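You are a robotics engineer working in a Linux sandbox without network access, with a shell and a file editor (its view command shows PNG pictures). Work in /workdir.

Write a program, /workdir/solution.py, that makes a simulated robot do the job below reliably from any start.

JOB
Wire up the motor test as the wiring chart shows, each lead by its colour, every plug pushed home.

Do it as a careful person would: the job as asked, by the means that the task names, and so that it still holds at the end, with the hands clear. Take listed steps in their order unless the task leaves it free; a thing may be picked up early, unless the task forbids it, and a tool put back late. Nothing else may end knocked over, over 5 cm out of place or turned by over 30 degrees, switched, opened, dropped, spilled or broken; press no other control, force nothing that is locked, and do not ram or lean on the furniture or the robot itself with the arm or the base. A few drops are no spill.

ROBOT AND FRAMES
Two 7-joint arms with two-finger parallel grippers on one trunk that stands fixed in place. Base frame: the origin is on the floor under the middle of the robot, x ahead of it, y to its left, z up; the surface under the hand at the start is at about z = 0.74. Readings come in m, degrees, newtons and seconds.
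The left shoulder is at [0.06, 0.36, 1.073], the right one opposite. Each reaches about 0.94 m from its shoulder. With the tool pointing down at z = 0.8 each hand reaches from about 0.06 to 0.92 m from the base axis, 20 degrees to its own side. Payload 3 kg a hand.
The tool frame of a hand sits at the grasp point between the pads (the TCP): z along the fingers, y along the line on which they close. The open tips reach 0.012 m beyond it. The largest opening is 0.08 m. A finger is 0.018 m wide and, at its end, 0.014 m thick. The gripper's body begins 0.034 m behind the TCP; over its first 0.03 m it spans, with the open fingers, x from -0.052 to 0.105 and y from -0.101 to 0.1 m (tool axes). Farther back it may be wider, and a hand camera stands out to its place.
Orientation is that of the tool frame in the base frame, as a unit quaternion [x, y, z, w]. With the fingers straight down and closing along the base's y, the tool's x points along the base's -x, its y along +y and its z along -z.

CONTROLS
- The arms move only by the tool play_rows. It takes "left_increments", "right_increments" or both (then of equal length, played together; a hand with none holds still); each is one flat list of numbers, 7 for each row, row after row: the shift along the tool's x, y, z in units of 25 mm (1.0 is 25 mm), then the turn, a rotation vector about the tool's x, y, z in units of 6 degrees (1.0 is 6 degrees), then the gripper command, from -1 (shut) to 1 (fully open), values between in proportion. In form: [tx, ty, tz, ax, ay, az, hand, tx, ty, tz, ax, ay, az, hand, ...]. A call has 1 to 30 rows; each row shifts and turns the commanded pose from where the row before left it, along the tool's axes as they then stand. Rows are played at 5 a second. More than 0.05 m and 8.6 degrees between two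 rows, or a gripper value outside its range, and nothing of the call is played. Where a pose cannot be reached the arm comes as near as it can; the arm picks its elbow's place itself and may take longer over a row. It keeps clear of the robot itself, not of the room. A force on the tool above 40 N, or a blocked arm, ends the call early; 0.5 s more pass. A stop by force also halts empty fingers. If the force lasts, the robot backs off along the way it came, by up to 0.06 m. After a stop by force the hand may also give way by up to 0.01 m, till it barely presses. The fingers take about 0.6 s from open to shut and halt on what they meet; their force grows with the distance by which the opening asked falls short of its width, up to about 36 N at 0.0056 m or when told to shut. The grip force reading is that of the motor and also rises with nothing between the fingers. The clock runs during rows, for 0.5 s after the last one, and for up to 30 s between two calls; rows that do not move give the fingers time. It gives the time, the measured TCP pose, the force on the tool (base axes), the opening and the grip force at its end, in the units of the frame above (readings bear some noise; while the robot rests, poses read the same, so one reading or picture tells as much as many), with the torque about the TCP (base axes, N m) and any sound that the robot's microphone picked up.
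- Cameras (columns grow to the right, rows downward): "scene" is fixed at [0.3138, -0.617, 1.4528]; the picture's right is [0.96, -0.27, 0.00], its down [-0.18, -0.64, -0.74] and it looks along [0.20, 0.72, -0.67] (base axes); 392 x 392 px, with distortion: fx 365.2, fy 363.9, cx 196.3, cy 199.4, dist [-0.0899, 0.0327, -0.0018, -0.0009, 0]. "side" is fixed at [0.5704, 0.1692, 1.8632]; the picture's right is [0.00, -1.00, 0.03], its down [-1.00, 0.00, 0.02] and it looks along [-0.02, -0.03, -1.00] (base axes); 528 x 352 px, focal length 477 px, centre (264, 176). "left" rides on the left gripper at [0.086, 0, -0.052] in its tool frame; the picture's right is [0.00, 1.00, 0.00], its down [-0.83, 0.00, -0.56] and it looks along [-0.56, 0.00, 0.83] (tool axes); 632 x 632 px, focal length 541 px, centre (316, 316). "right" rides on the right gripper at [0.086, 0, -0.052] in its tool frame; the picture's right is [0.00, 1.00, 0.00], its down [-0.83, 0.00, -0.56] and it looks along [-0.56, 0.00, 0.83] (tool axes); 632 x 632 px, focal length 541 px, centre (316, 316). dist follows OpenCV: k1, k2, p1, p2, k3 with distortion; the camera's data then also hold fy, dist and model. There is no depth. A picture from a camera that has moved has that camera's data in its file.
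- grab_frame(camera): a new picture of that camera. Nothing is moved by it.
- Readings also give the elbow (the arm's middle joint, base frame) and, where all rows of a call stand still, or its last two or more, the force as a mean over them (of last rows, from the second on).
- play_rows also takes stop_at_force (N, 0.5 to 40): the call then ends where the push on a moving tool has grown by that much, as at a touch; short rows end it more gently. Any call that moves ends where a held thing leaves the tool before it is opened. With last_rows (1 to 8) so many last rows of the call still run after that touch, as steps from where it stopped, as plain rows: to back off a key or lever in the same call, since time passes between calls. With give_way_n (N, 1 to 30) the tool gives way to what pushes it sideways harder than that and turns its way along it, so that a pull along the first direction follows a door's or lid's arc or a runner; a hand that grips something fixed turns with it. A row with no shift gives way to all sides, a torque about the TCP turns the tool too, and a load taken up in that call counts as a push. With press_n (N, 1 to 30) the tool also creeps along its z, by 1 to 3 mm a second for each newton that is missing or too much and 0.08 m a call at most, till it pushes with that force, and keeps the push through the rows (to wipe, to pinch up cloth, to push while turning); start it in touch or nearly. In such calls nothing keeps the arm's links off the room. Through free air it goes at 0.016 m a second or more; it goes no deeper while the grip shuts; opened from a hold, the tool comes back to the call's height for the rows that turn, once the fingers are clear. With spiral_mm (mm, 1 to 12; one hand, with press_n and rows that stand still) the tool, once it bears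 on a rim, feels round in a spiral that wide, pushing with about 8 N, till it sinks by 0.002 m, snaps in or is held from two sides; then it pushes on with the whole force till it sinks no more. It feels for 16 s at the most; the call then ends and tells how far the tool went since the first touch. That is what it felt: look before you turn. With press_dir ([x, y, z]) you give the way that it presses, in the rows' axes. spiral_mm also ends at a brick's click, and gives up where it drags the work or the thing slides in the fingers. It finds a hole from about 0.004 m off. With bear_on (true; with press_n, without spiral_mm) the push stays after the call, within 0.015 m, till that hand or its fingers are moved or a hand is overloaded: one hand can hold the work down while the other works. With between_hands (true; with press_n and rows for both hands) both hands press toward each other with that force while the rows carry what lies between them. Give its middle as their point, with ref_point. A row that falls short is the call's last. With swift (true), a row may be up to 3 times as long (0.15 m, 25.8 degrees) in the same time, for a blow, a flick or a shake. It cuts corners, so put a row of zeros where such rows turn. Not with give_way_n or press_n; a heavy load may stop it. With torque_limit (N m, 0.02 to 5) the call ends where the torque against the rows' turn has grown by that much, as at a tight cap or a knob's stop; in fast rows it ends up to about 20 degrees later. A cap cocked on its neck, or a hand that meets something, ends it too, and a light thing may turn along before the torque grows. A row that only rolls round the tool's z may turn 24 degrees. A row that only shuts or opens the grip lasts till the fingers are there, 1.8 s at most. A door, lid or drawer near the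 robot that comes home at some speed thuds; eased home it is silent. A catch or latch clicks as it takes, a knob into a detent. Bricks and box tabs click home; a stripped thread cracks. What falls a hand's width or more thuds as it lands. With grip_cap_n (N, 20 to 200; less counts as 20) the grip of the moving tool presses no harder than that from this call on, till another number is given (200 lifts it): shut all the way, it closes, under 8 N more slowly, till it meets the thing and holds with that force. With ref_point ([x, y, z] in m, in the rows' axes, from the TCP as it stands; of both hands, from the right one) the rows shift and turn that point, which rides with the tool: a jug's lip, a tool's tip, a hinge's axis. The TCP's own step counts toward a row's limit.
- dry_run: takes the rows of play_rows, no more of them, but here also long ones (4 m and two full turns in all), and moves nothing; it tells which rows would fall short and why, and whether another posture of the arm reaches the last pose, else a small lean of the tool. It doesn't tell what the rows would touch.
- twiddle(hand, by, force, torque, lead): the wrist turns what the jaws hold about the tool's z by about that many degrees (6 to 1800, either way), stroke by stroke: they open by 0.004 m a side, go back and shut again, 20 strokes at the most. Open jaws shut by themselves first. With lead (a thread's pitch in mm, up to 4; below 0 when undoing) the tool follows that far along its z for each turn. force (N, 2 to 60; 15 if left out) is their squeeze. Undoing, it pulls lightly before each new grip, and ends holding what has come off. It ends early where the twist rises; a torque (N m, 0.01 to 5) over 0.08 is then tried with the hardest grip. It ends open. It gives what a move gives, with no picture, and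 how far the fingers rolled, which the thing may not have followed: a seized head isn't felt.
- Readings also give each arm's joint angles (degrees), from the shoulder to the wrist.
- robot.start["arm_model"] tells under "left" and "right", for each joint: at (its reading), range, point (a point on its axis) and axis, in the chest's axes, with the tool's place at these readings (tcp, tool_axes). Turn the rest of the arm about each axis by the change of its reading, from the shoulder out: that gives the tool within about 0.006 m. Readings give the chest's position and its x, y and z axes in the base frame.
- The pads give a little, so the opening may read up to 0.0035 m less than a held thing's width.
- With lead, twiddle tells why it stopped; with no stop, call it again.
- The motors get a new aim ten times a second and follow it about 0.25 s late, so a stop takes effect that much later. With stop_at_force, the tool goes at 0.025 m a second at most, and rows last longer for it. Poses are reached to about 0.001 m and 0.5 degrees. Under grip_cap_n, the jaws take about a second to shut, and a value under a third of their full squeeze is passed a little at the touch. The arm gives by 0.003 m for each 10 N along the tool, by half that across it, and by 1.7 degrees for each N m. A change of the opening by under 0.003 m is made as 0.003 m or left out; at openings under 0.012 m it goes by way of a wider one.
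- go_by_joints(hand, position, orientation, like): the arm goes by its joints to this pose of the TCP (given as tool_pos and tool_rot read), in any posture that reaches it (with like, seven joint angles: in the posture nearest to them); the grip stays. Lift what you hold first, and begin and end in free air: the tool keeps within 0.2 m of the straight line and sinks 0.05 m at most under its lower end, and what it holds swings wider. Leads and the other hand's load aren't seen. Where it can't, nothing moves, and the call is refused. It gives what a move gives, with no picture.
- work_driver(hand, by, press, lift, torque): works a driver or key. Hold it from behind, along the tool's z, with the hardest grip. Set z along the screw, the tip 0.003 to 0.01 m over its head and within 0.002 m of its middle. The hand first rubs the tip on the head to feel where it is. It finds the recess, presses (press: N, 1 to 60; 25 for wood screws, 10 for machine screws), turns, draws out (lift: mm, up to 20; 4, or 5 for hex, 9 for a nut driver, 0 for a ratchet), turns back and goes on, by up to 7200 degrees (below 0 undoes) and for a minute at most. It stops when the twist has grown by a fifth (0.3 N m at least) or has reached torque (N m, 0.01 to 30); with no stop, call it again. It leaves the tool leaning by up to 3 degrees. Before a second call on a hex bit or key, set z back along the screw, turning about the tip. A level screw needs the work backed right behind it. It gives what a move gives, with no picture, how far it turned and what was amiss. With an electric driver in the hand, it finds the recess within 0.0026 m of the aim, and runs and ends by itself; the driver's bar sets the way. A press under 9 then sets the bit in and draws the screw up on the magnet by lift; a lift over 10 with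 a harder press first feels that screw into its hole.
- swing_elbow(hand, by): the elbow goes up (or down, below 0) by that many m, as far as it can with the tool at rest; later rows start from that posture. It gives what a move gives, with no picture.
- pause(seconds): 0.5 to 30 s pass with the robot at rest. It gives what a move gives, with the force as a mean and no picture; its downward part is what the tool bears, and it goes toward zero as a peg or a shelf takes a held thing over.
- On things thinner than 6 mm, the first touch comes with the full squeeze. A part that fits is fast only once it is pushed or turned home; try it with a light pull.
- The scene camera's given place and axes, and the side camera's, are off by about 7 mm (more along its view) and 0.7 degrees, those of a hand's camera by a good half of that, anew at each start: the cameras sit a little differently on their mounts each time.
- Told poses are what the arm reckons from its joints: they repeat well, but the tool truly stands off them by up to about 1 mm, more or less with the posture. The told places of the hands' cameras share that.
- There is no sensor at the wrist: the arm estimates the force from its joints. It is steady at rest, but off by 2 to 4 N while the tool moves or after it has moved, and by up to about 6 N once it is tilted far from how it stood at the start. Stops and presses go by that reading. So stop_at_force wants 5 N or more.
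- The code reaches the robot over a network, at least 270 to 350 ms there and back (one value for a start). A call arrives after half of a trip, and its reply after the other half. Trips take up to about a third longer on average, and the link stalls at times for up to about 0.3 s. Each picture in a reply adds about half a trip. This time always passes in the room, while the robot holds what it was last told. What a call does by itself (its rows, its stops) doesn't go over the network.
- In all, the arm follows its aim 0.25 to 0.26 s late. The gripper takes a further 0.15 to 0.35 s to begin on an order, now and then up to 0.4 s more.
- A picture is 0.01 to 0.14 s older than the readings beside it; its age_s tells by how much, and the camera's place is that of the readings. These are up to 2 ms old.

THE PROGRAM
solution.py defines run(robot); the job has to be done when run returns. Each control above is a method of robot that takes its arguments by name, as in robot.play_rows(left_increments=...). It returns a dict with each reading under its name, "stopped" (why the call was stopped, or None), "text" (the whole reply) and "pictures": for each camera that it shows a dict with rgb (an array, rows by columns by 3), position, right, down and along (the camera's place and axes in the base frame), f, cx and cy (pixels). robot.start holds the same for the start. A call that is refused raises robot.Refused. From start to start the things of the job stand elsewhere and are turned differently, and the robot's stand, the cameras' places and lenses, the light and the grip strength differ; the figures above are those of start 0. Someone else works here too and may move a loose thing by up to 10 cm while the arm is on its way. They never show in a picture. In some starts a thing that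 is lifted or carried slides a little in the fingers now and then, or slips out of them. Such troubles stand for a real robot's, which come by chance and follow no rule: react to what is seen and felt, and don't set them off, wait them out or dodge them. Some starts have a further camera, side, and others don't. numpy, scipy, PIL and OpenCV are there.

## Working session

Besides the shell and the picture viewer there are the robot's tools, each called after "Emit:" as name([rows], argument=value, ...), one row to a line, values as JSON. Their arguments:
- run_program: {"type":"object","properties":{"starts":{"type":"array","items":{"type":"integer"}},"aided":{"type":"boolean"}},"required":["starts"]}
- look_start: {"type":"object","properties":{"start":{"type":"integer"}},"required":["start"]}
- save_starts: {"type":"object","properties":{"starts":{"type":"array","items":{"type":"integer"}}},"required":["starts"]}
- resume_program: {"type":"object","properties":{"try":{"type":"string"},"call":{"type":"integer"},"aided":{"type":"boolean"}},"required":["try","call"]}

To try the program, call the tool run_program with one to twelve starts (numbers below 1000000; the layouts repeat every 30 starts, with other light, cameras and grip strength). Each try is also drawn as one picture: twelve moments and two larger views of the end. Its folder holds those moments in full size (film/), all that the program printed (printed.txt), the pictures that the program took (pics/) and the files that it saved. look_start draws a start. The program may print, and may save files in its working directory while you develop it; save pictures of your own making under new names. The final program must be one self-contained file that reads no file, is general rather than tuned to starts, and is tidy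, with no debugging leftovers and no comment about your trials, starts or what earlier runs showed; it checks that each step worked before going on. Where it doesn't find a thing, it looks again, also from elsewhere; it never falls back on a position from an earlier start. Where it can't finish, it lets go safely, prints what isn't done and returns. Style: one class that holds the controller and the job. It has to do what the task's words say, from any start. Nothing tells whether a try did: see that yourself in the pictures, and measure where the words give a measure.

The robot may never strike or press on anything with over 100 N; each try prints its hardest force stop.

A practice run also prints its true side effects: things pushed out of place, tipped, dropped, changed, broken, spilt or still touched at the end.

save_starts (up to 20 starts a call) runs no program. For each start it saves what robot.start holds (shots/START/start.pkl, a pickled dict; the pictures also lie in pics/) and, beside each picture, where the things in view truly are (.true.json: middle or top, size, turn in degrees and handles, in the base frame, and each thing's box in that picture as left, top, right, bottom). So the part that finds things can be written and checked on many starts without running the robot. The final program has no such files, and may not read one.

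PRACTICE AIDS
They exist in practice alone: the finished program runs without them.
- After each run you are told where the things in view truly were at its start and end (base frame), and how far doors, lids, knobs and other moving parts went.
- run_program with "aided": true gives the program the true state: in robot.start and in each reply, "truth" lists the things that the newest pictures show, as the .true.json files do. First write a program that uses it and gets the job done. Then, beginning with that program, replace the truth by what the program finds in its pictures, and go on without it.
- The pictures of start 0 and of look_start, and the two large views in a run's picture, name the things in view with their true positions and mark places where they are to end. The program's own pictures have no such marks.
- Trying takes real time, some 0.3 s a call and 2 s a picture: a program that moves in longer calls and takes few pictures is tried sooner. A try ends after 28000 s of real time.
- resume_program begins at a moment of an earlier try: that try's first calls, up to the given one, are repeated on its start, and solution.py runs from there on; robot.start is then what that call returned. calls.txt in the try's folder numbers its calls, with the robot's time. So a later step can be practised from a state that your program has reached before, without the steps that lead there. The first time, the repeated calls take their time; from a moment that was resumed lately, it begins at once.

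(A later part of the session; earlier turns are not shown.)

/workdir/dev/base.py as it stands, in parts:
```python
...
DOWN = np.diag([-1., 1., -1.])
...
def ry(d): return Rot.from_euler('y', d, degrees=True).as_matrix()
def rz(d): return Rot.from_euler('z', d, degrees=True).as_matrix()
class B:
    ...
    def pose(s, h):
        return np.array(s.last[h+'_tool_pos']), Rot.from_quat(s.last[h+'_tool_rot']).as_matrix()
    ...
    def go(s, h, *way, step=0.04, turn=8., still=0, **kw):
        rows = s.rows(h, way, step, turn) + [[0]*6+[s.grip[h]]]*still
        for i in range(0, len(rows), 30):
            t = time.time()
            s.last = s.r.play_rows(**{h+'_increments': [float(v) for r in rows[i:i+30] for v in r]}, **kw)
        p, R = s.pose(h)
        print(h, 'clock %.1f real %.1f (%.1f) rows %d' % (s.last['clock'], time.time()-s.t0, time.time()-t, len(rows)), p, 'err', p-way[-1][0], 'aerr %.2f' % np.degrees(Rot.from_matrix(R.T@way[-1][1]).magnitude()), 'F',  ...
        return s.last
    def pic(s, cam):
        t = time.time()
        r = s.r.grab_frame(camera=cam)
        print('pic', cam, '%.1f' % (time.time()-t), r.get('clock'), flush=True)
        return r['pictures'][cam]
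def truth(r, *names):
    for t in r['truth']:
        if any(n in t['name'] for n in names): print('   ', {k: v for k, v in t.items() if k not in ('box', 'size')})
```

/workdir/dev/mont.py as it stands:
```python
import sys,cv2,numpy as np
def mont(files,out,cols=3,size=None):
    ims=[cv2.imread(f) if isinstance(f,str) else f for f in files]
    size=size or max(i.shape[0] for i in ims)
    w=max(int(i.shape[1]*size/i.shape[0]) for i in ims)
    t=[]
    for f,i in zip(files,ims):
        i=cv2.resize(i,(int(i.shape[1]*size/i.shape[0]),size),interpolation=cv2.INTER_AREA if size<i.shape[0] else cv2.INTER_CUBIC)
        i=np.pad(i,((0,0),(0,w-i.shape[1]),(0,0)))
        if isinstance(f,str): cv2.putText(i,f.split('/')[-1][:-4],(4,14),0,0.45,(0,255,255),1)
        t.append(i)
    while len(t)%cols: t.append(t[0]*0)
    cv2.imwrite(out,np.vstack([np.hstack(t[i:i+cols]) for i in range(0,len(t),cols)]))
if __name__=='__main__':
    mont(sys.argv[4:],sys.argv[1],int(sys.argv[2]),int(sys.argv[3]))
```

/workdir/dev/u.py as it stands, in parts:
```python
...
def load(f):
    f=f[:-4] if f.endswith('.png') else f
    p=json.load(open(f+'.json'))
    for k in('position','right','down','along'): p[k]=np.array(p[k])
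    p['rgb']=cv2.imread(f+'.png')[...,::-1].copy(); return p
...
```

View /workdir/v/a.png

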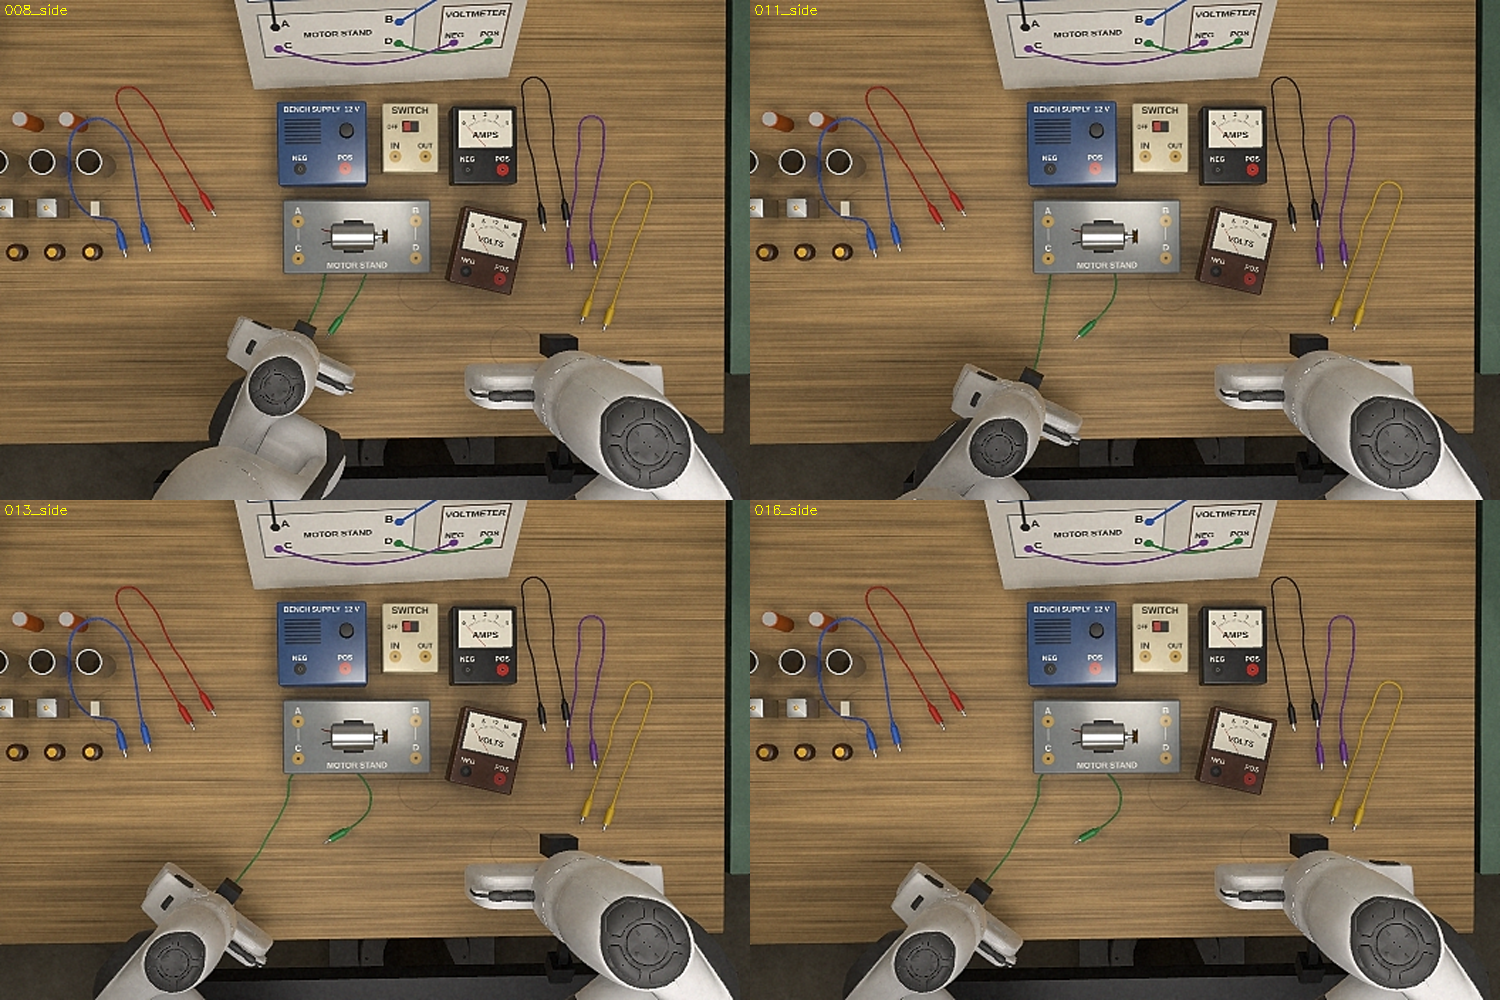

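View /workdir/v/b.png

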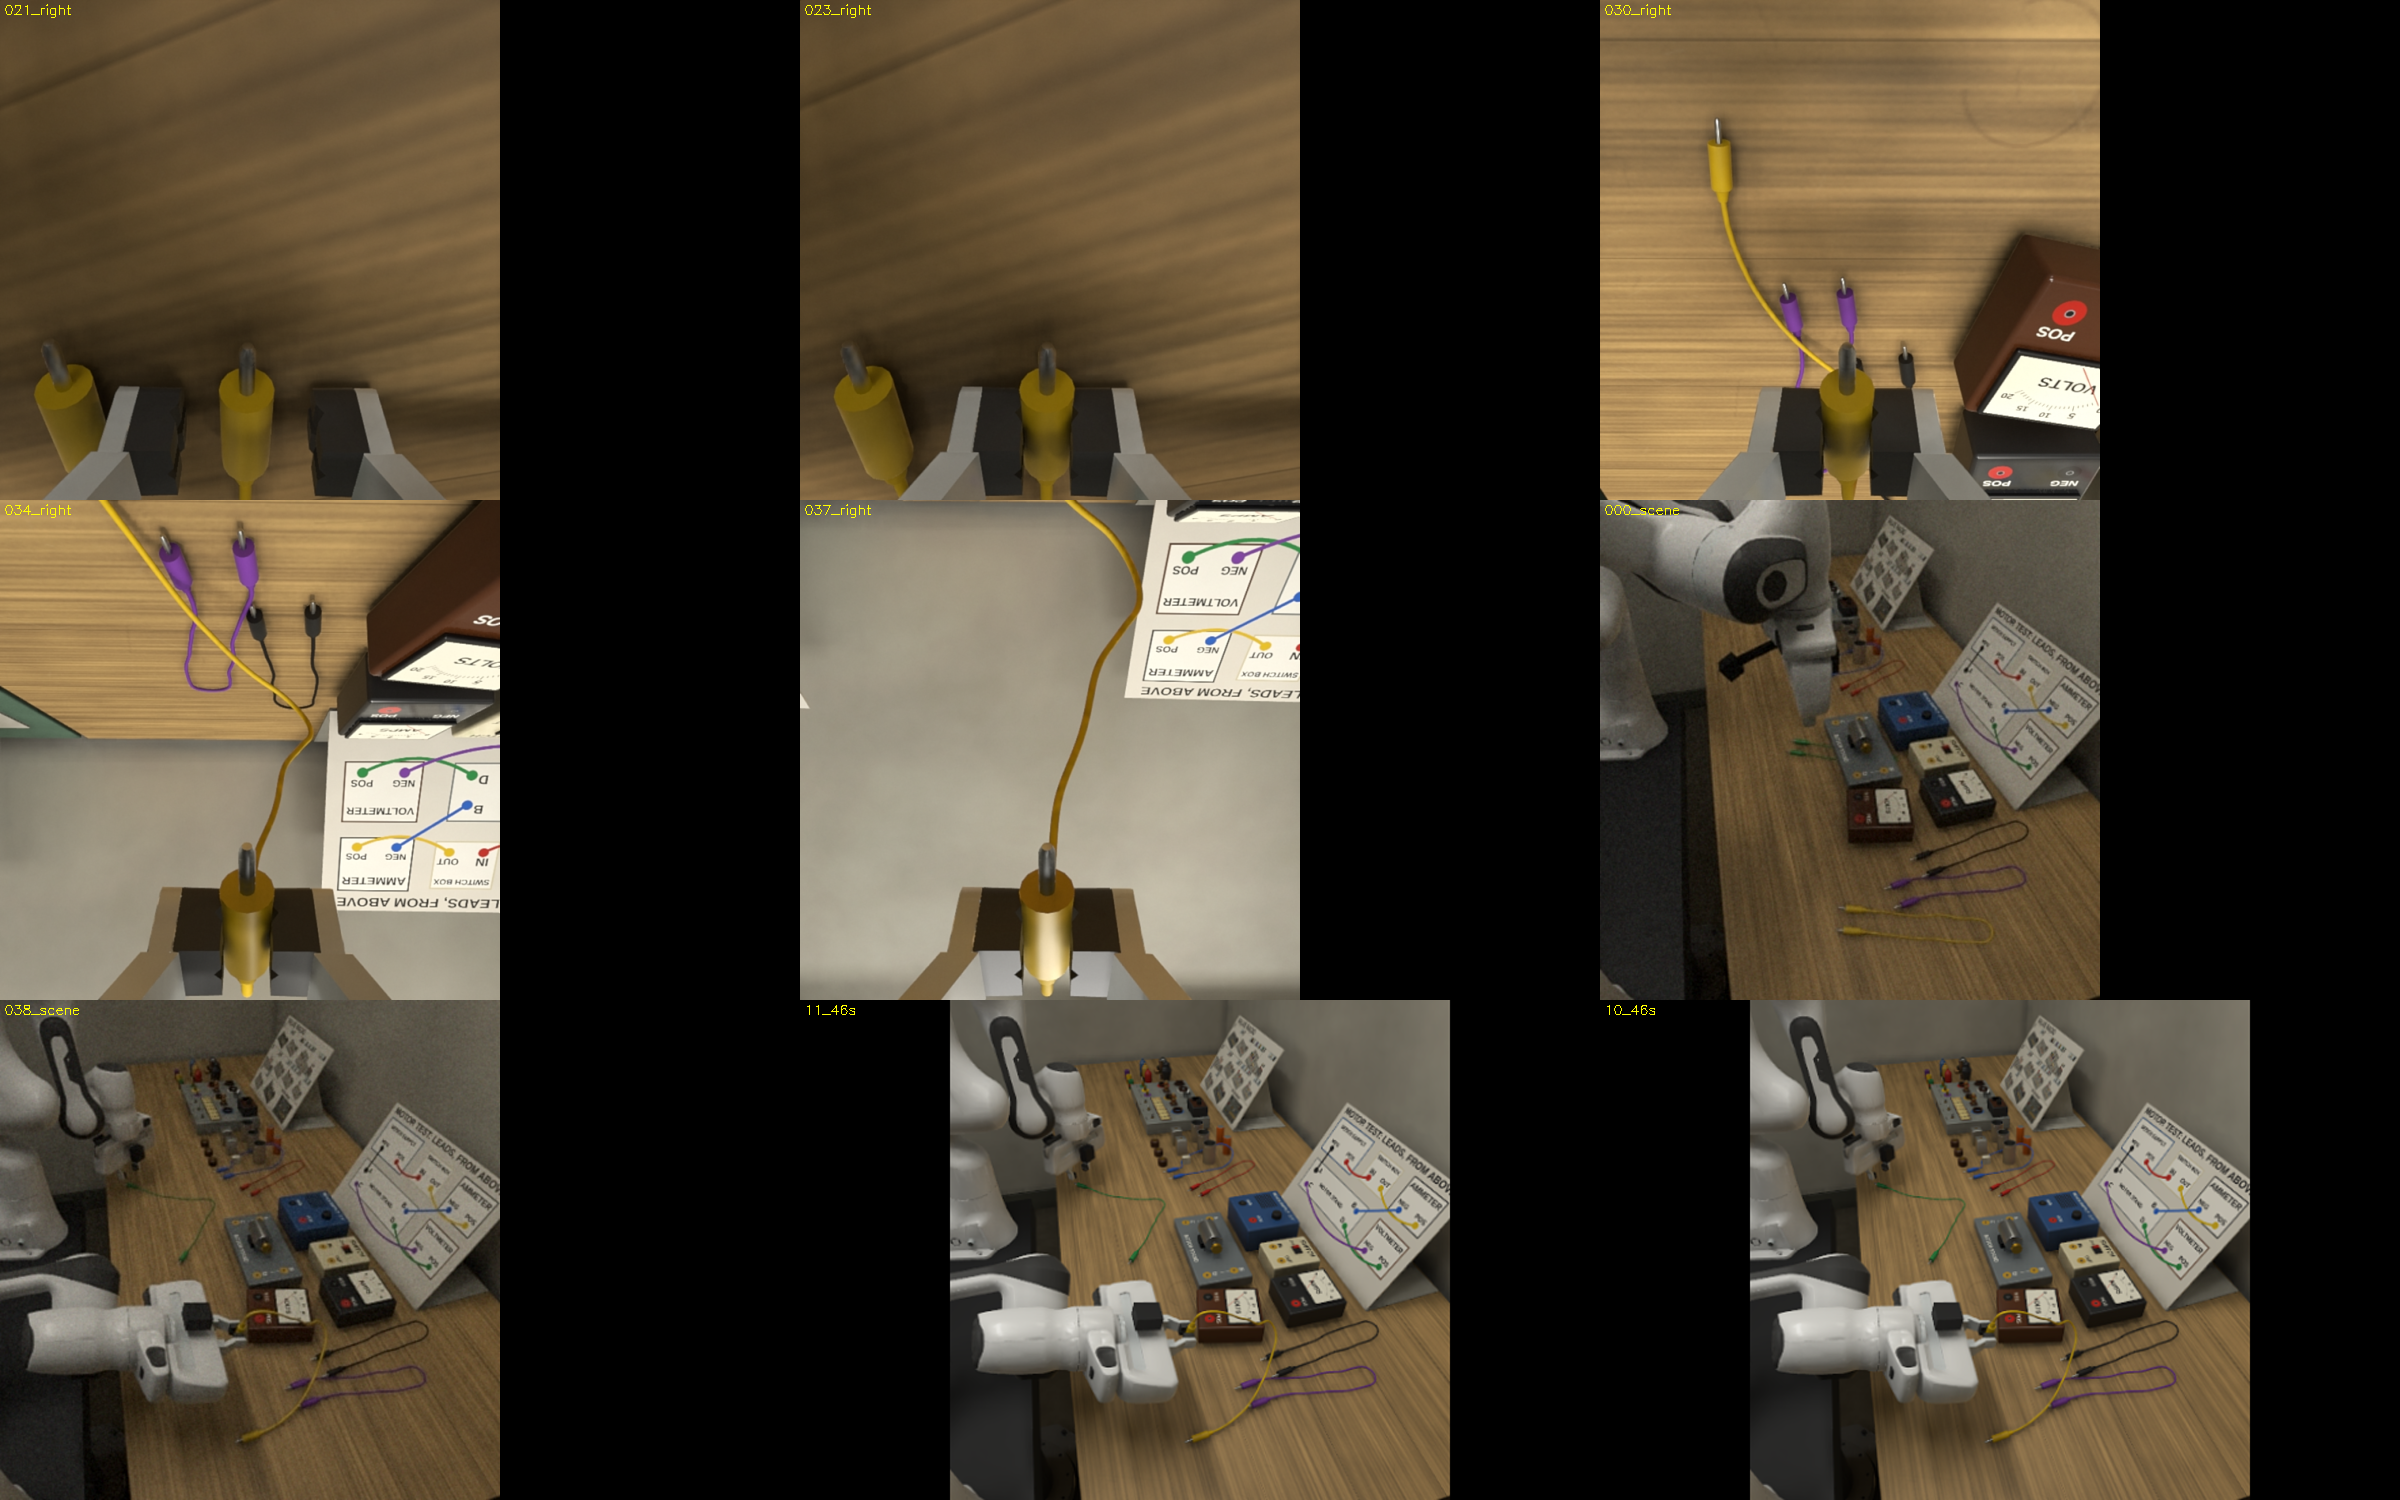

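```bash
cd /workdir; cat > dev/kin.py <<'EOF'
import numpy as np
from scipy.spatial.transform import Rotation as Rot
def axrot(a, t):
    K = np.array([[0,-a[2],a[1]],[a[2],0,-a[0]],[-a[1],a[0],0]])
    return np.eye(3)+np.sin(t)*K+(1-np.cos(t))*K@K
class Arm:
    def __init__(s, m, chest):
        s.at=np.radians(m['at']); s.lo,s.hi=np.radians(m['range']).T
        s.pt=np.array(m['point'])+chest; s.ax=np.array(m['axis']); s.ax/=np.linalg.norm(s.ax,axis=1)[:,None]
        s.tcp=np.array(m['tcp'])+chest; s.R=np.array(m['tool_axes']).T
    def fk(s,q):
        R=np.eye(3);t=np.zeros(3);P=[];A=[]
        for i in range(7):
            P.append(R@s.pt[i]+t);A.append(R@s.ax[i])
            Ri=axrot(s.ax[i],q[i]-s.at[i]); t=R@(s.pt[i]-Ri@s.pt[i])+t; R=R@Ri
        return R@s.tcp+t,R@s.R,np.array(P),np.array(A)
    def ik(s,p,R,q,n=60,pull=0.15):
        q=q.copy();mid=(s.lo+s.hi)/2;half=(s.hi-s.lo)/2
        for k in range(n):
            p0,R0,P,A=s.fk(q)
            e=np.r_[p-p0,0.3*Rot.from_matrix(R@R0.T).as_rotvec()]
            J=np.vstack([np.cross(A,p0-P).T,0.3*A.T])
            Ji=J.T@np.linalg.inv(J@J.T+1e-4*np.eye(6))
            d=Ji@e
            if k<n-10: d+=(np.eye(7)-Ji@J)@(-pull*((q-mid)/half)**5/half*3)
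            d*=min(1,0.3/(np.abs(d).max()+1e-9)); q=np.clip(q+d,s.lo,s.hi)
        return q,np.linalg.norm(e),np.degrees(np.minimum(q-s.lo,s.hi-q).min())
EOF
cat > dev/k1.py <<'EOF'
import sys,pickle;sys.path.insert(0,'dev')
from base import *;from kin import *
np.set_printoptions(precision=2)
d=pickle.load(open('shots/0/start.pkl','rb'))
arms={h:Arm(d['arm_model'][h],np.array(d['chest position'])) for h in('left','right')}
for h,sg in(('left',1),('right',-1)):
  a=arms[h]
  for c in ([0.5,0.05,0.95],[0.45,-0.05,0.95]):
    for role,yaw,sgn in(('pick',90*sg,1),('hold',-90*sg,-1)):
        q=a.at.copy()
        for y in np.linspace(0,yaw,5): q,e,m=a.ik(np.array(c),rz(y)@DOWN,q)
        for t in (0,20,40,55,70,90,100):
            q,e,m=a.ik(np.array(c),rz(yaw)@ry(sgn*t)@DOWN,q)
            if t in(0,55,90,100): print(h,c,role,t,np.degrees(q).round(),'%.4f %.0f'%(e,m),a.fk(q)[2][3],a.fk(q)[2][5])
EOF
python3 dev/k1.py
```

```text
left [0.5, 0.05, 0.95] pick 0 [112.  44. -83. 125.  51.  62.  91.] 0.0000 28 [0.05 0.12 1.29] [0.41 0.05 1.16]
left [0.5, 0.05, 0.95] pick 55 [ 77.  11. -54. 136.  90.  56.  46.] 0.0000 38 [0.15 0.27 1.37] [0.44 0.18 1.12]
left [0.5, 0.05, 0.95] pick 90 [ 46.  22. -32. 137. 109.  94.  26.] 0.0000 37 [0.22 0.26 1.34] [0.46 0.26 1.03]
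left [0.5, 0.05, 0.95] pick 100 [ 32.  26. -20. 135. 110. 102.  22.] 0.0000 39 [0.25 0.27 1.32] [0.47 0.27 0.99]
left [0.5, 0.05, 0.95] hold 0 [  1.   9.  34. 128.  -7.  44. -50.] 0.0000 46 [0.18 0.31 1.37] [0.43 0.11 1.16]
left [0.5, 0.05, 0.95] hold 55 [ -20.   10.   46.  137.   81.   42. -133.] 0.0000 37 [0.18 0.34 1.38] [0.44 0.19 1.12]
left [0.5, 0.05, 0.95] hold 90 [ -31.   27.   47.  136.   93.   67. -158.] 0.0000 38 [0.26 0.41 1.33] [0.47 0.26 1.03]
left [0.5, 0.05, 0.95] hold 100 [ -34.   36.   48.  134.   92.   73. -163.] 0.0000 40 [0.28 0.44 1.3 ] [0.47 0.27 1.  ]
left [0.45, -0.05, 0.95] pick 0 [120.  59. -86. 117.  63.  73.  97.] 0.0000 22 [-0.    0.08  1.23] [ 0.36 -0.04  1.16]
left [0.45, -0.05, 0.95] pick 55 [ 83.  11. -44. 135. 100.  46.  48.] 0.0000 39 [0.13 0.25 1.37] [0.38 0.09 1.12]
left [0.45, -0.05, 0.95] pick 90 [ 51.  19. -22. 138. 121.  84.  24.] 0.0000 36 [0.2  0.24 1.35] [0.41 0.16 1.03]
left [0.45, -0.05, 0.95] pick 100 [ 35.  24.  -7. 137. 121.  93.  19.] 0.0000 37 [0.23 0.25 1.33] [0.42 0.17 1.  ]
left [0.45, -0.05, 0.95] hold 0 [  6.  16.  41. 122. -14.  47. -34.] 0.0000 52 [0.2  0.29 1.36] [0.4  0.02 1.16]
left [0.45, -0.05, 0.95] hold 55 [ -31.   30.   77.  135.   80.   14. -132.] 0.0000 39 [0.25 0.38 1.34] [0.38 0.09 1.12]
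left [0.45, -0.05, 0.95] hold 90 [ -33.   41.   65.  135.  102.   48. -168.] 0.0000 39 [0.3  0.43 1.29] [0.43 0.16 1.04]
left [0.45, -0.05, 0.95] hold 100 [ -30.   43.   58.  134.  102.   61. -172.] 0.0000 37 [0.31 0.42 1.27] [0.44 0.17 1.  ]
right [0.5, 0.05, 0.95] pick 0 [110.  58. -82. 110.  62.  73.  96.] 0.0000 23 [ 0.04 -0.07  1.23] [0.41 0.04 1.16]
right [0.5, 0.05, 0.95] pick 55 [ 76.  18. -43. 127.  97.  52.  51.] 0.0000 47 [ 0.15 -0.22  1.35] [ 0.43 -0.09  1.11]
right [0.5, 0.05, 0.95] pick 90 [ 44.  24. -17. 130. 118.  83.  27.] 0.0000 44 [ 0.22 -0.24  1.33] [ 0.46 -0.16  1.03]
right [0.5, 0.05, 0.95] pick 100 [ 28.  28.  -3. 128. 118.  90.  22.] 0.0000 46 [ 0.26 -0.26  1.31] [ 0.47 -0.17  0.99]
right [0.5, 0.05, 0.95] hold 0 [ 24.  18.  20. 114.  -8.  49. -42.] 0.0000 60 [ 0.21 -0.26  1.35] [ 0.44 -0.02  1.16]
right [0.5, 0.05, 0.95] hold 55 [ -13.   21.   53.  127.   81.   27. -128.] 0.0000 47 [ 0.23 -0.33  1.35] [ 0.43 -0.09  1.11]
right [0.5, 0.05, 0.95] hold 90 [ -26.   39.   56.  128.   99.   52. -162.] 0.0000 46 [ 0.3  -0.4   1.29] [ 0.47 -0.16  1.03]
right [0.5, 0.05, 0.95] hold 100 [ -26.   45.   53.  126.   99.   62. -166.] 0.0000 43 [ 0.32 -0.41  1.26] [ 0.48 -0.17  1.  ]
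right [0.45, -0.05, 0.95] pick 0 [ 70.   2. -32. 136.   2.  42. 119.] 0.0438 0 [ 0.13 -0.3   1.39] [ 0.38 -0.1   1.16]
right [0.45, -0.05, 0.95] pick 55 [ 57.   1. -29. 145.  89.  46.  44.] 0.0000 29 [ 0.13 -0.32  1.39] [ 0.39 -0.18  1.12]
right [0.45, -0.05, 0.95] pick 90 [ 41.  15. -25. 145. 108.  90.  22.] 0.0000 29 [ 0.2  -0.28  1.36] [ 0.42 -0.26  1.03]
right [0.45, -0.05, 0.95] pick 100 [ 31.  21. -17. 143. 109. 101.  18.] 0.0000 31 [ 0.23 -0.28  1.34] [ 0.42 -0.27  1.  ]
right [0.45, -0.05, 0.95] hold 0 [ 28.   2.  10. 136.  -0.  42. -51.] 0.0000 38 [ 0.13 -0.3   1.39] [ 0.38 -0.11  1.16]
right [0.45, -0.05, 0.95] hold 55 [  24.    1.    4.  145.   89.   46. -136.] 0.0000 29 [ 0.14 -0.32  1.39] [ 0.39 -0.18  1.12]
right [0.45, -0.05, 0.95] hold 90 [  15.   14.    1.  145.  105.   84. -159.] 0.0000 29 [ 0.21 -0.32  1.36] [ 0.42 -0.26  1.03]
right [0.45, -0.05, 0.95] hold 100 [  11.   20.    3.  143.  106.   95. -164.] 0.0000 31 [ 0.24 -0.32  1.34] [ 0.43 -0.27  1.  ]
```

```bash
cd /workdir; cat > dev/e3.py <<'EOF'
def run(robot):
    b = B(robot)
    a = np.array([np.cos(np.radians(160)), np.sin(np.radians(160)), 0]); c = np.array([0.443, -0.228, 0.7535])-a*0.003
    R = rz(-20)@DOWN
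    b.go('right', (c+[0,0,0.1], R, -0.3))
    b.go('right', (c, R), step=0.02, still=1)
    b.go('right', (c, R, -1), still=3)
    H = np.array([0.45,-0.05,0.98])
    R1 = rz(-90)@ry(50)@DOWN
    Pf = R1@ry(90); f = np.array([0.014,0,0.0075])
    b.go('right', (c+[0,0,0.15], R), (H-R1@f, R1), step=0.03)
    R2 = Pf@ry(160); p2 = H+Pf[:,2]*0.004-R2[:,2]*0.012
    b.go('left', (p2-R2[:,2]*0.05, R2, -0.4)); b.pic('left'); b.pic('right'); b.pic('scene')
    b.go('left', (p2, R2), step=0.01, still=1); b.pic('left'); b.pic('right')
    b.go('left', (p2, R2, -1), still=4)
    b.go('right', (H-R1@f, R1, -0.3), still=3); b.pic('left'); b.pic('right')
    R3 = Pf@ry(-20); p3 = H-Pf[:,2]*0.025
    b.go('right', (p3, R3), still=1); b.pic('left'); b.pic('right'); b.pic('scene')
    b.go('right', (p3, R3, -1), still=3)
    b.go('left', (p2, R2, -0.4), still=3)
    b.go('left', (p2-R2[:,2]*0.06, R2), ([0.45,0.3,1.0], DOWN)); b.pic('right')
    S = np.array([0.5005,-0.0734,0.7908])
    R4 = ry(-20)@DOWN
    b.go('right', (S+[0,0,0.15], R4), step=0.03); b.pic('right')
    b.go('right', (S+[0,0,0.025+0.014+0.01], R4), step=0.02, still=1); b.pic('right'); b.pic('scene')
EOF
cat dev/base.py dev/e3.py > solution.py
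```

```text
(no output)
```

Emit:
run_program(starts=[0], aided=true)

```text
start 0: the program ran to its end; ended at 45 s after 28 calls; force stops 0; side effects: mt yellow lead a is still touched; picture: runs/005_start0/film.png
truly, at the start (base frame, m): red lead middle [0.726, 0.484, 0.742]; red plug middle [0.602, 0.433, 0.746], turned -59.0 degrees; red plug middle [0.623, 0.399, 0.746], turned -59.0 degrees; yellow lead middle [0.561, -0.293, 0.742]; yellow plug middle [0.443, -0.228, 0.746], turned -110.0 degrees; yellow plug middle [0.429, -0.266, 0.746], turned -110.0 degrees; blue lead middle [0.673, 0.565, 0.752]; blue plug middle [0.559, 0.538, 0.746], turned -76.0 degrees; blue plug middle [0.569, 0.499, 0.746], turned -76.0 degrees; black lead middle [0.733, -0.154, 0.742]; black plug middle [0.599, -0.154, 0.746], turned -81.0 degrees; black plug middle [0.605, -0.194, 0.746], turned -81.0 degrees; green lead middle [0.551, 0.154, 0.742]; green plug middle [0.44, 0.23, 0.746], turned -116.0 degrees; green plug middle [0.423, 0.193, 0.746], turned -116.0 degrees; purple lead middle [0.667, -0.231, 0.742]
truly, at the end (base frame, m): red lead middle [0.726, 0.484, 0.742]; red plug middle [0.602, 0.433, 0.746], turned -59.0 degrees; red plug middle [0.623, 0.399, 0.746], turned -59.0 degrees; yellow lead middle [0.541, -0.154, 0.789]; yellow plug middle [0.501, -0.074, 0.824], turned -96.0 degrees; yellow plug middle [0.423, -0.286, 0.746], turned 141.0 degrees; blue lead middle [0.673, 0.565, 0.752]; blue plug middle [0.559, 0.538, 0.746], turned -76.0 degrees; blue plug middle [0.569, 0.499, 0.746], turned -76.0 degrees; black lead middle [0.733, -0.154, 0.742]; black plug middle [0.599, -0.154, 0.746], turned -81.0 degrees;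 black plug middle [0.605, -0.194, 0.746], turned -81.0 degrees; green lead middle [0.551, 0.154, 0.742]; green plug middle [0.44, 0.23, 0.746], turned -116.0 degrees; green plug middle [0.423, 0.193, 0.746], turned -116.0 degrees; purple lead middle [0.667, -0.231, 0.742]
 q [26.6, -4.5, 1.4, 145.6, 79.4, 43.8, 53.9] None []
left clock 13.9 real 20.3 (6.2) rows 14 [0.4503 0.0058 1.014 ] err [ 0.0003 -0.0005 -0.0001] aerr 0.26 F [0.6, 0.0, -0.5] T [-0.01, 0.09, -0.18] open 0.0246 0.1 q [81.5, -5.8, -48.4, 141.5, 88.0, 43.3, -128.9] None []
pic left 3.7 None
pic right 1.8 None
pic scene 1.2 None
left clock 17.5 real 30.3 (3.3) rows 6 [ 0.4497 -0.037   0.989 ] err [-0.0003  0.     -0.0001] aerr 0.34 F [-0.4, -0.7, 0.1] T [0.24, 0.24, 0.01] open 0.0246 0.2 q [82.7, 3.9, -45.8, 137.3, 98.0, 46.0, -131.9] None []
pic left 1.6 None
pic right 1.1 None
left clock 20.4 real 35.2 (2.2) rows 5 [ 0.4498 -0.0363  0.989 ] err [-0.0002  0.0007 -0.0001] aerr 0.20 F [0.3, -0.7, 0.3] T [0.28, 0.28, -0.07] open 0.0022 36.1 q [82.5, 3.9, -45.9, 137.2, 97.4, 46.5, -131.8] None []
right clock 22.1 real 37.6 (2.4) rows 4 [ 0.4502 -0.0644  0.9743] err [0.0002 0.0003 0.0002] aerr 0.25 F [-1.1, 0.4, 0.4] T [-0.01, -0.15, 0.23] open 0.0278 0.1 q [26.7, -4.7, 1.5, 145.8, 80.0, 43.1, 53.6] None []
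pic left 1.3 None
pic right 1.4 None
right clock 26.0 real 45.5 (5.2) rows 10 [ 0.4504 -0.0658  0.9605] err [ 0.0004  0.0003 -0.0003] aerr 0.27 F [-0.8, -0.6, 2.2] T [-0.22, 0.13, 0.34] open 0.0278 0.1 q [13.9, 32.1, -2.9, 138.8, 107.1, 119.4, 10.6] None []
pic left 1.9 None
pic right 2.4 None
pic scene 1.6 None
right clock 29.2 real 55.7 (4.2) rows 4 [ 0.4499 -0.0663  0.9605] err [-0.0001 -0.0002 -0.0003] aerr 0.39 F [-1.0, -1.5, 1.8] T [-0.13, 0.17, 0.28] open 0.0112 36.0 q [13.9, 32.2, -3.0, 138.6, 106.6, 119.5, 10.8] None []
left clock 30.9 real 58.7 (3.0) rows 4 [ 0.4506 -0.0377  0.9891] err [ 0.0006 -0.0007  0.    ] aerr 0.26 F [0.0, 0.3, -1.0] T [0.0, 0.33, -0.11] open 0.0243 0.1 q [82.5, 4.1, -45.8, 137.0, 97.5, 46.5, -131.7] None []
left clock 35.0 real 68.0 (9.3) rows 16 [0.4472 0.3009 0.9983] err [-0.0028  0.0009 -0.0017] aerr 0.43 F [-1.3, -0.5, -0.2] T [0.06, -0.15, -0.11] open 0.0243 0.1 q [8.5, -21.5, 0.2, 152.9, 0.3, 48.5, 8.7] None []
pic right 2.3 None
right clock 40.3 real 83.3 (13.1) rows 19 [ 0.5003 -0.0741  0.9408] err [-0.0002 -0.0007  0.    ] aerr 0.17 F [-1.6, 0.0, 2.9] T [-0.14, -0.04, 0.03] open 0.0112 35.5 q [43.1, 3.0, -10.5, 141.6, -29.1, 20.9, 58.9] None []
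pic right 2.4 None
right clock 43.1 real 91.0 (5.2) rows 7 [ 0.5002 -0.0735  0.8398] err [-0.0003 -0.0001  0.    ] aerr 0.41 F [-1.9, 0.1, 3.3] T [-0.11, -0.01, 0.06] open 0.0112 36.2 q [49.0, 18.9, -18.4, 139.5, -39.6, 7.7, 71.1] None []
pic right 1.3 None
pic scene 1.3 None
```

```bash
cd /workdir; R=runs/005_start0; python3 dev/mont.py v/a.png 5 380 $(ls $R/pics/*.png | grep -v /000_ )
```

```text
(no output)
```

View /workdir/v/a.png

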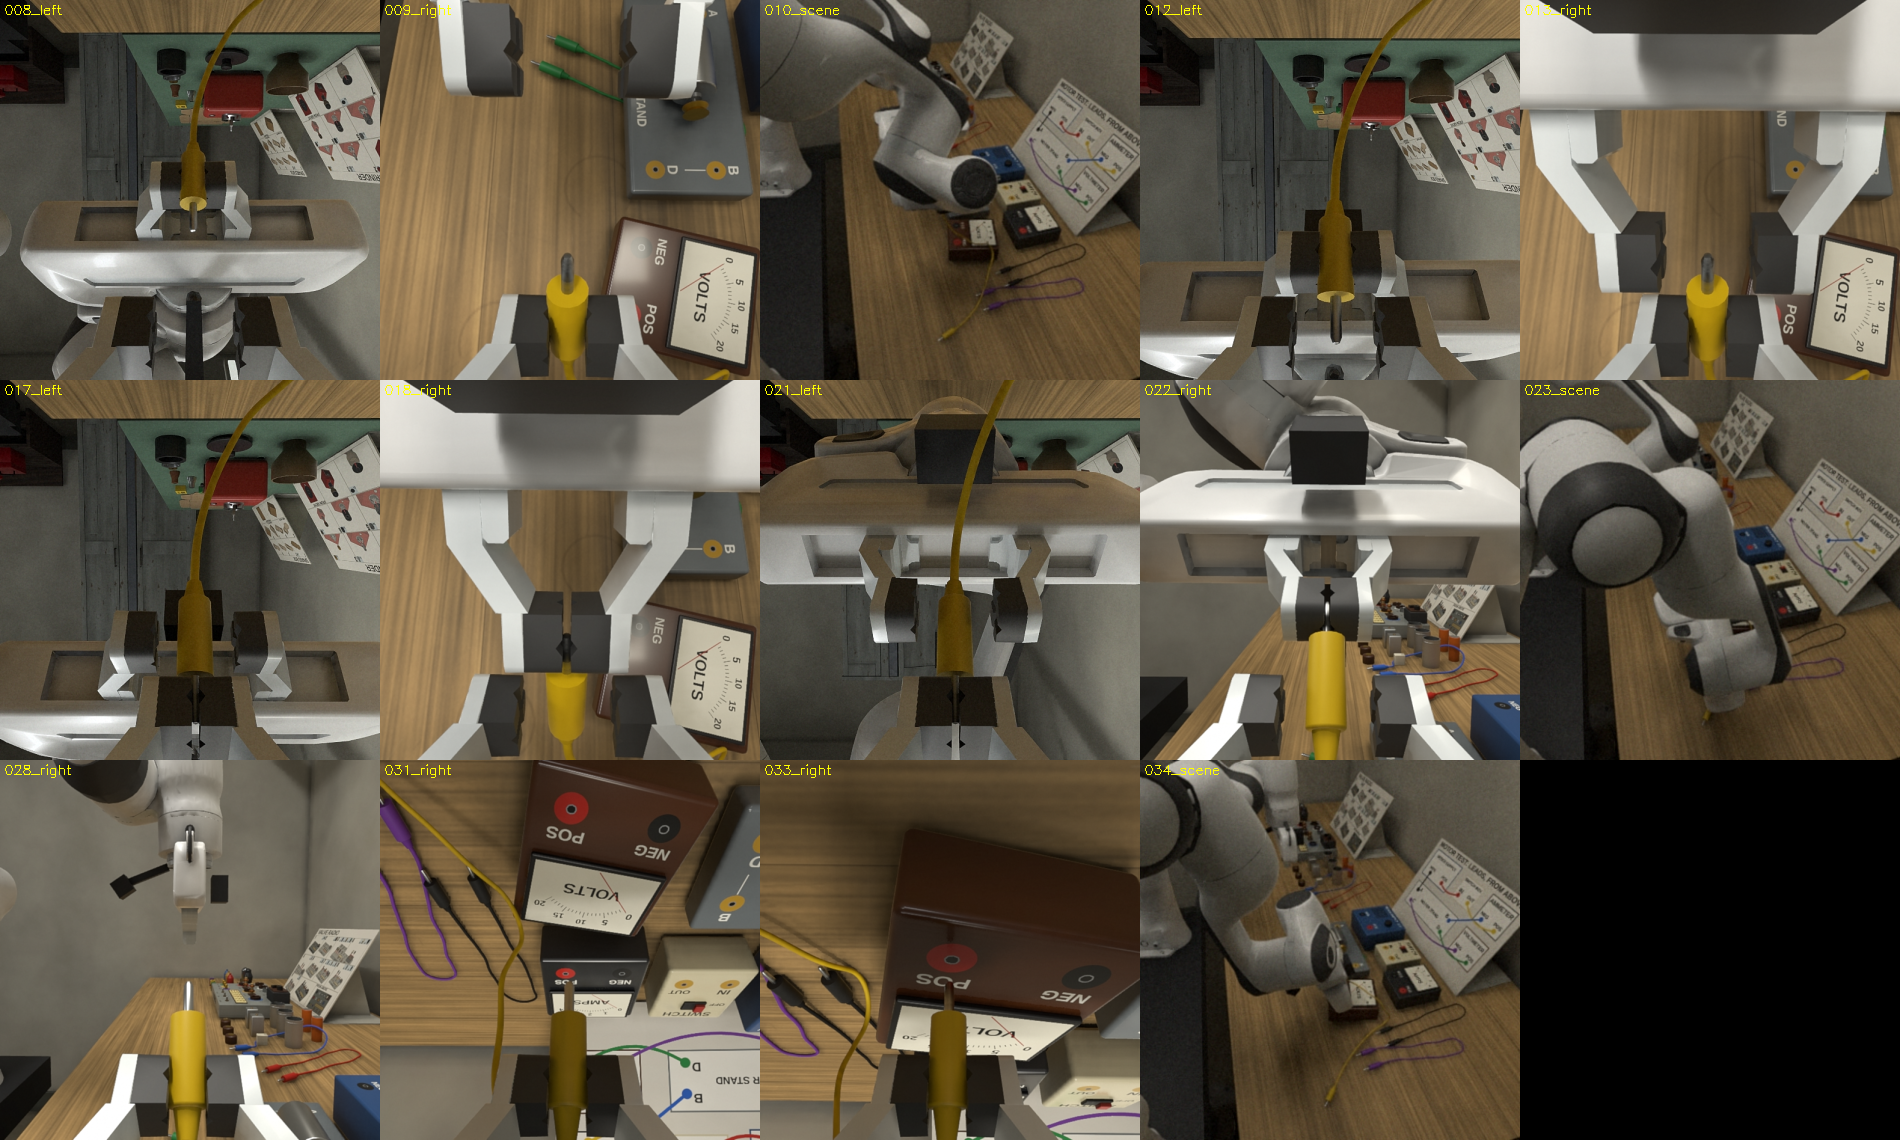

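```bash
cd /workdir; tail -2 runs/005_start0/calls.txt; cat > dev/e4.py <<'EOF'
def run(robot):
    b = B.__new__(B); b.r=robot; b.t0=time.time(); b.grip={'left':-0.4,'right':-1}
    b.last = robot.pause(seconds=0.5)
    S = np.array([0.5005,-0.0734,0.7908])
    R4 = ry(-20)@DOWN
    for dz in (0.002, -0.002, -0.005, -0.008, -0.011, -0.014, -0.017,-0.02):
        r = b.go('right', (S+[0,0,0.025+0.014+dz], R4), step=0.004, still=2, stop_at_force=30)
        print([l for l in r['text'].split('\n') if not l.startswith(('left_','right_','chest','clock'))])
        if dz in (-0.002,-0.008, -0.02): b.pic('right')
    p,R = b.pose('right')
    b.go('right', (p, R4, -0.35), still=3); b.pic('right')
    b.go('right', (p+[0,0,0.05], R4), step=0.01); b.pic('right')
    b.go('right', (p+[0,0,0.15], ry(10)@DOWN), step=0.02); r=robot.grab_frame(camera='right'); truth(r,'yellow')
    b.pic('scene')
EOF
cat dev/base.py dev/e4.py > solution.py
```

```text
27 43.5 s grab_frame
28 44.1 s grab_frame
```

Emit:
resume_program(try="runs/005_start0", call=28, aided=true)

```text
start 0: the program ran to its end; ended at 69 s after 19 calls; force stops 1, the hardest at 40 N; side effects: none; picture: runs/006_start0/film.png
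truly, at the start (base frame, m): red lead middle [0.726, 0.484, 0.742]; red plug middle [0.602, 0.433, 0.746], turned -59.0 degrees; red plug middle [0.623, 0.399, 0.746], turned -59.0 degrees; yellow lead middle [0.561, -0.293, 0.742]; yellow plug middle [0.443, -0.228, 0.746], turned -110.0 degrees; yellow plug middle [0.429, -0.266, 0.746], turned -110.0 degrees; blue lead middle [0.673, 0.565, 0.752]; blue plug middle [0.559, 0.538, 0.746], turned -76.0 degrees; blue plug middle [0.569, 0.499, 0.746], turned -76.0 degrees; black lead middle [0.733, -0.154, 0.742]; black plug middle [0.599, -0.154, 0.746], turned -81.0 degrees; black plug middle [0.605, -0.194, 0.746], turned -81.0 degrees; green lead middle [0.551, 0.154, 0.742]; green plug middle [0.44, 0.23, 0.746], turned -116.0 degrees; green plug middle [0.423, 0.193, 0.746], turned -116.0 degrees; purple lead middle [0.667, -0.231, 0.742]
truly, at the end (base frame, m): red lead middle [0.726, 0.484, 0.742]; red plug middle [0.602, 0.433, 0.746], turned -59.0 degrees; red plug middle [0.623, 0.399, 0.746], turned -59.0 degrees; yellow lead middle [0.54, -0.156, 0.784]; yellow plug middle [0.5, -0.073, 0.801], turned -99.0 degrees; yellow plug middle [0.423, -0.286, 0.746], turned 141.0 degrees; blue lead middle [0.673, 0.565, 0.752]; blue plug middle [0.559, 0.538, 0.746], turned -76.0 degrees; blue plug middle [0.569, 0.499, 0.746], turned -76.0 degrees; black lead middle [0.733, -0.154, 0.742]; black plug middle [0.599, -0.154, 0.746], turned -81.0 degrees; black plug middle [0.605, -0.194, 0.746], turned -81.0 degrees; green lead middle [0.551, 0.154, 0.742]; green plug middle [0.44, 0.23, 0.746], turned -116.0 degrees; green plug middle [0.423, 0.193, 0.746], turned -116.0 degrees; purple lead middle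 [0.667, -0.231, 0.742]
] None []
["right joints allow a turn about the tool's z of: [130.0, -300.0]"]
right clock 56.8 real 27.7 (4.6) rows 4 [ 0.5009 -0.0727  0.8211] err [0.0004 0.0007 0.0053] aerr 0.36 F [-6.2, -1.0, 28.4] T [-0.05, 0.01, 0.02] open 0.0112 36.3 q [50.6, 22.5, -20.5, 138.5, -41.5, 4.3, 73.4] None []
["right joints allow a turn about the tool's z of: [130.0, -300.0]"]
right clock 58.5 real 31.5 (3.7) rows 5 [ 0.5002 -0.073   0.8127] err [-0.0003  0.0004 -0.0001] aerr 0.57 F [-1.4, 0.5, 3.2] T [-0.11, 0.09, 0.0] open 0.0112 36.2 q [53.1, 24.3, -23.1, 138.3, -42.7, 2.5, 75.8] stopped in row 5 (right hand): the force on the tool passed its limit at 40 N (the readings are from after the stop); the commanded pose is now the measured one []
["right joints allow a turn about the tool's z of: [130.0, -300.0]", 'heard: snap', 'stops so far: 1, the hardest at 40 N', 'stopped in row 5 (right hand): the force on the tool passed its limit at 40 N (the readings are from after the stop); the commanded pose is now the measured one']
right clock 60.0 real 34.2 (2.8) rows 3 [ 0.5005 -0.073   0.8127] err [0.     0.0004 0.0029] aerr 0.26 F [-4.4, -1.7, 9.4] T [-0.16, 0.09, -0.03] open 0.0112 35.8 q [51.6, 24.1, -21.6, 138.2, -41.8, 2.9, 74.6] None []
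["right joints allow a turn about the tool's z of: [130.0, -300.0]", 'stops so far: 1, the hardest at 40 N']
pic right 1.6 None
right clock 62.7 real 40.4 (4.6) rows 4 [ 0.5014 -0.073   0.8089] err [ 0.0009  0.     -0.0038] aerr 0.35 F [-1.2, 0.1, 2.1] T [-0.12, 0.1, 0.02] open 0.0262 0.0 q [52.0, 24.7, -21.9, 137.8, -41.9, 3.1, 74.8] None []
pic right 2.3 None
right clock 65.3 real 47.0 (4.2) rows 6 [ 0.5001 -0.0731  0.8635] err [-0.0004 -0.0001  0.0008] aerr 0.54 F [-1.9, -0.2, 1.1] T [-0.02, -0.06, -0.09] open 0.0262 0.2 q [46.9, 14.8, -15.9, 140.5, -36.4, 10.5, 66.7] None []
pic right 1.9 None
right clock 67.7 real 51.5 (2.6) rows 5 [ 0.4994 -0.0735  0.9619] err [-0.0011 -0.0005 -0.0008] aerr 0.44 F [-0.5, 0.3, -0.2] T [-0.2, -0.04, 0.18] open 0.0262 0.1 q [30.9, 8.1, 0.8, 123.9, 6.1, 56.3, 27.9] None []
    {'name': 'yellow lead', 'centre': [0.54, -0.156, 0.784], 'corners': [[0.618, -0.14, 0.76], [0.5, -0.073, 0.824], [0.438, -0.268, 0.746], [0.438, -0.268, 0.746]], 'top_z': 0.851}
    {'name': 'yellow plug', 'centre': [0.5, -0.073, 0.801], 'yaw': -99.0, 'tilt': 1, 'foot_top_z': [0.776, 0.826]}
    {'name': 'yellow plug', 'centre': [0.423, -0.286, 0.746], 'yaw': 141.0, 'tilt': 90, 'foot_top_z': [0.738, 0.754]}
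pic scene 1.3 None
```

```bash
cd /workdir; R=runs/006_start0; head -14 $R/printed.txt | grep -v allow; python3 dev/mont.py v/a.png 4 420 $(ls $R/pics/*.png | tail -7)
```

```text
right clock 47.6 real 5.8 (3.5) rows 5 [ 0.5008 -0.0732  0.8321] err [0.0003 0.0002 0.0003] aerr 0.27 F [-1.1, 0.6, 2.6] T [-0.08, 0.13, 0.06] open 0.0112 35.7 q [49.4, 20.3, -19.1, 139.2, -40.4, 5.8, 71.8] None []
right clock 49.2 real 8.9 (3.0) rows 4 [ 0.4997 -0.0732  0.8282] err [-0.0008  0.0002  0.0004] aerr 0.45 F [-2.0, 2.1, 4.8] T [0.11, 0.26, 0.09] open 0.0112 35.9 q [49.6, 21.0, -19.4, 139.2, -40.6, 5.1, 72.1] None []
pic right 2.3 None
right clock 51.2 real 13.7 (2.6) rows 3 [ 0.4998 -0.073   0.8259] err [-0.0007  0.0004  0.0011] aerr 0.27 F [-5.4, 1.2, 8.4] T [-0.02, 0.21, 0.06] open 0.0112 36.7 q [50.6, 21.6, -20.5, 139.0, -41.3, 4.7, 73.4] None []
right clock 52.9 real 17.3 (3.6) rows 4 [ 0.5008 -0.073   0.8232] err [0.0003 0.0004 0.0014] aerr 0.50 F [-4.4, 2.1, 10.0] T [0.0, 0.18, -0.02] open 0.0112 36.1 q [51.4, 22.1, -21.2, 138.6, -41.6, 4.8, 74.3] None []
pic right 1.5 None
right clock 55.1 real 23.1 (4.3) rows 4 [ 0.5007 -0.0729  0.8225] err [0.0002 0.0005 0.0037] aerr 0.36 F [-5.4, 2.6, 17.4] T [-0.1, 0.1, -0.01] open 0.0112 35.9 q [51.2, 22.3, -21.2, 138.7, -41.9, 4.3, 73.9] None []
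right clock 56.8 real 27.7 (4.6) rows 4 [ 0.5009 -0.0727  0.8211] err [0.0004 0.0007 0.0053] aerr 0.36 F [-6.2, -1.0, 28.4] T [-0.05, 0.01, 0.02] open 0.0112 36.3 q [50.6, 22.5, -20.5, 138.5, -41.5, 4.3, 73.4] None []
```

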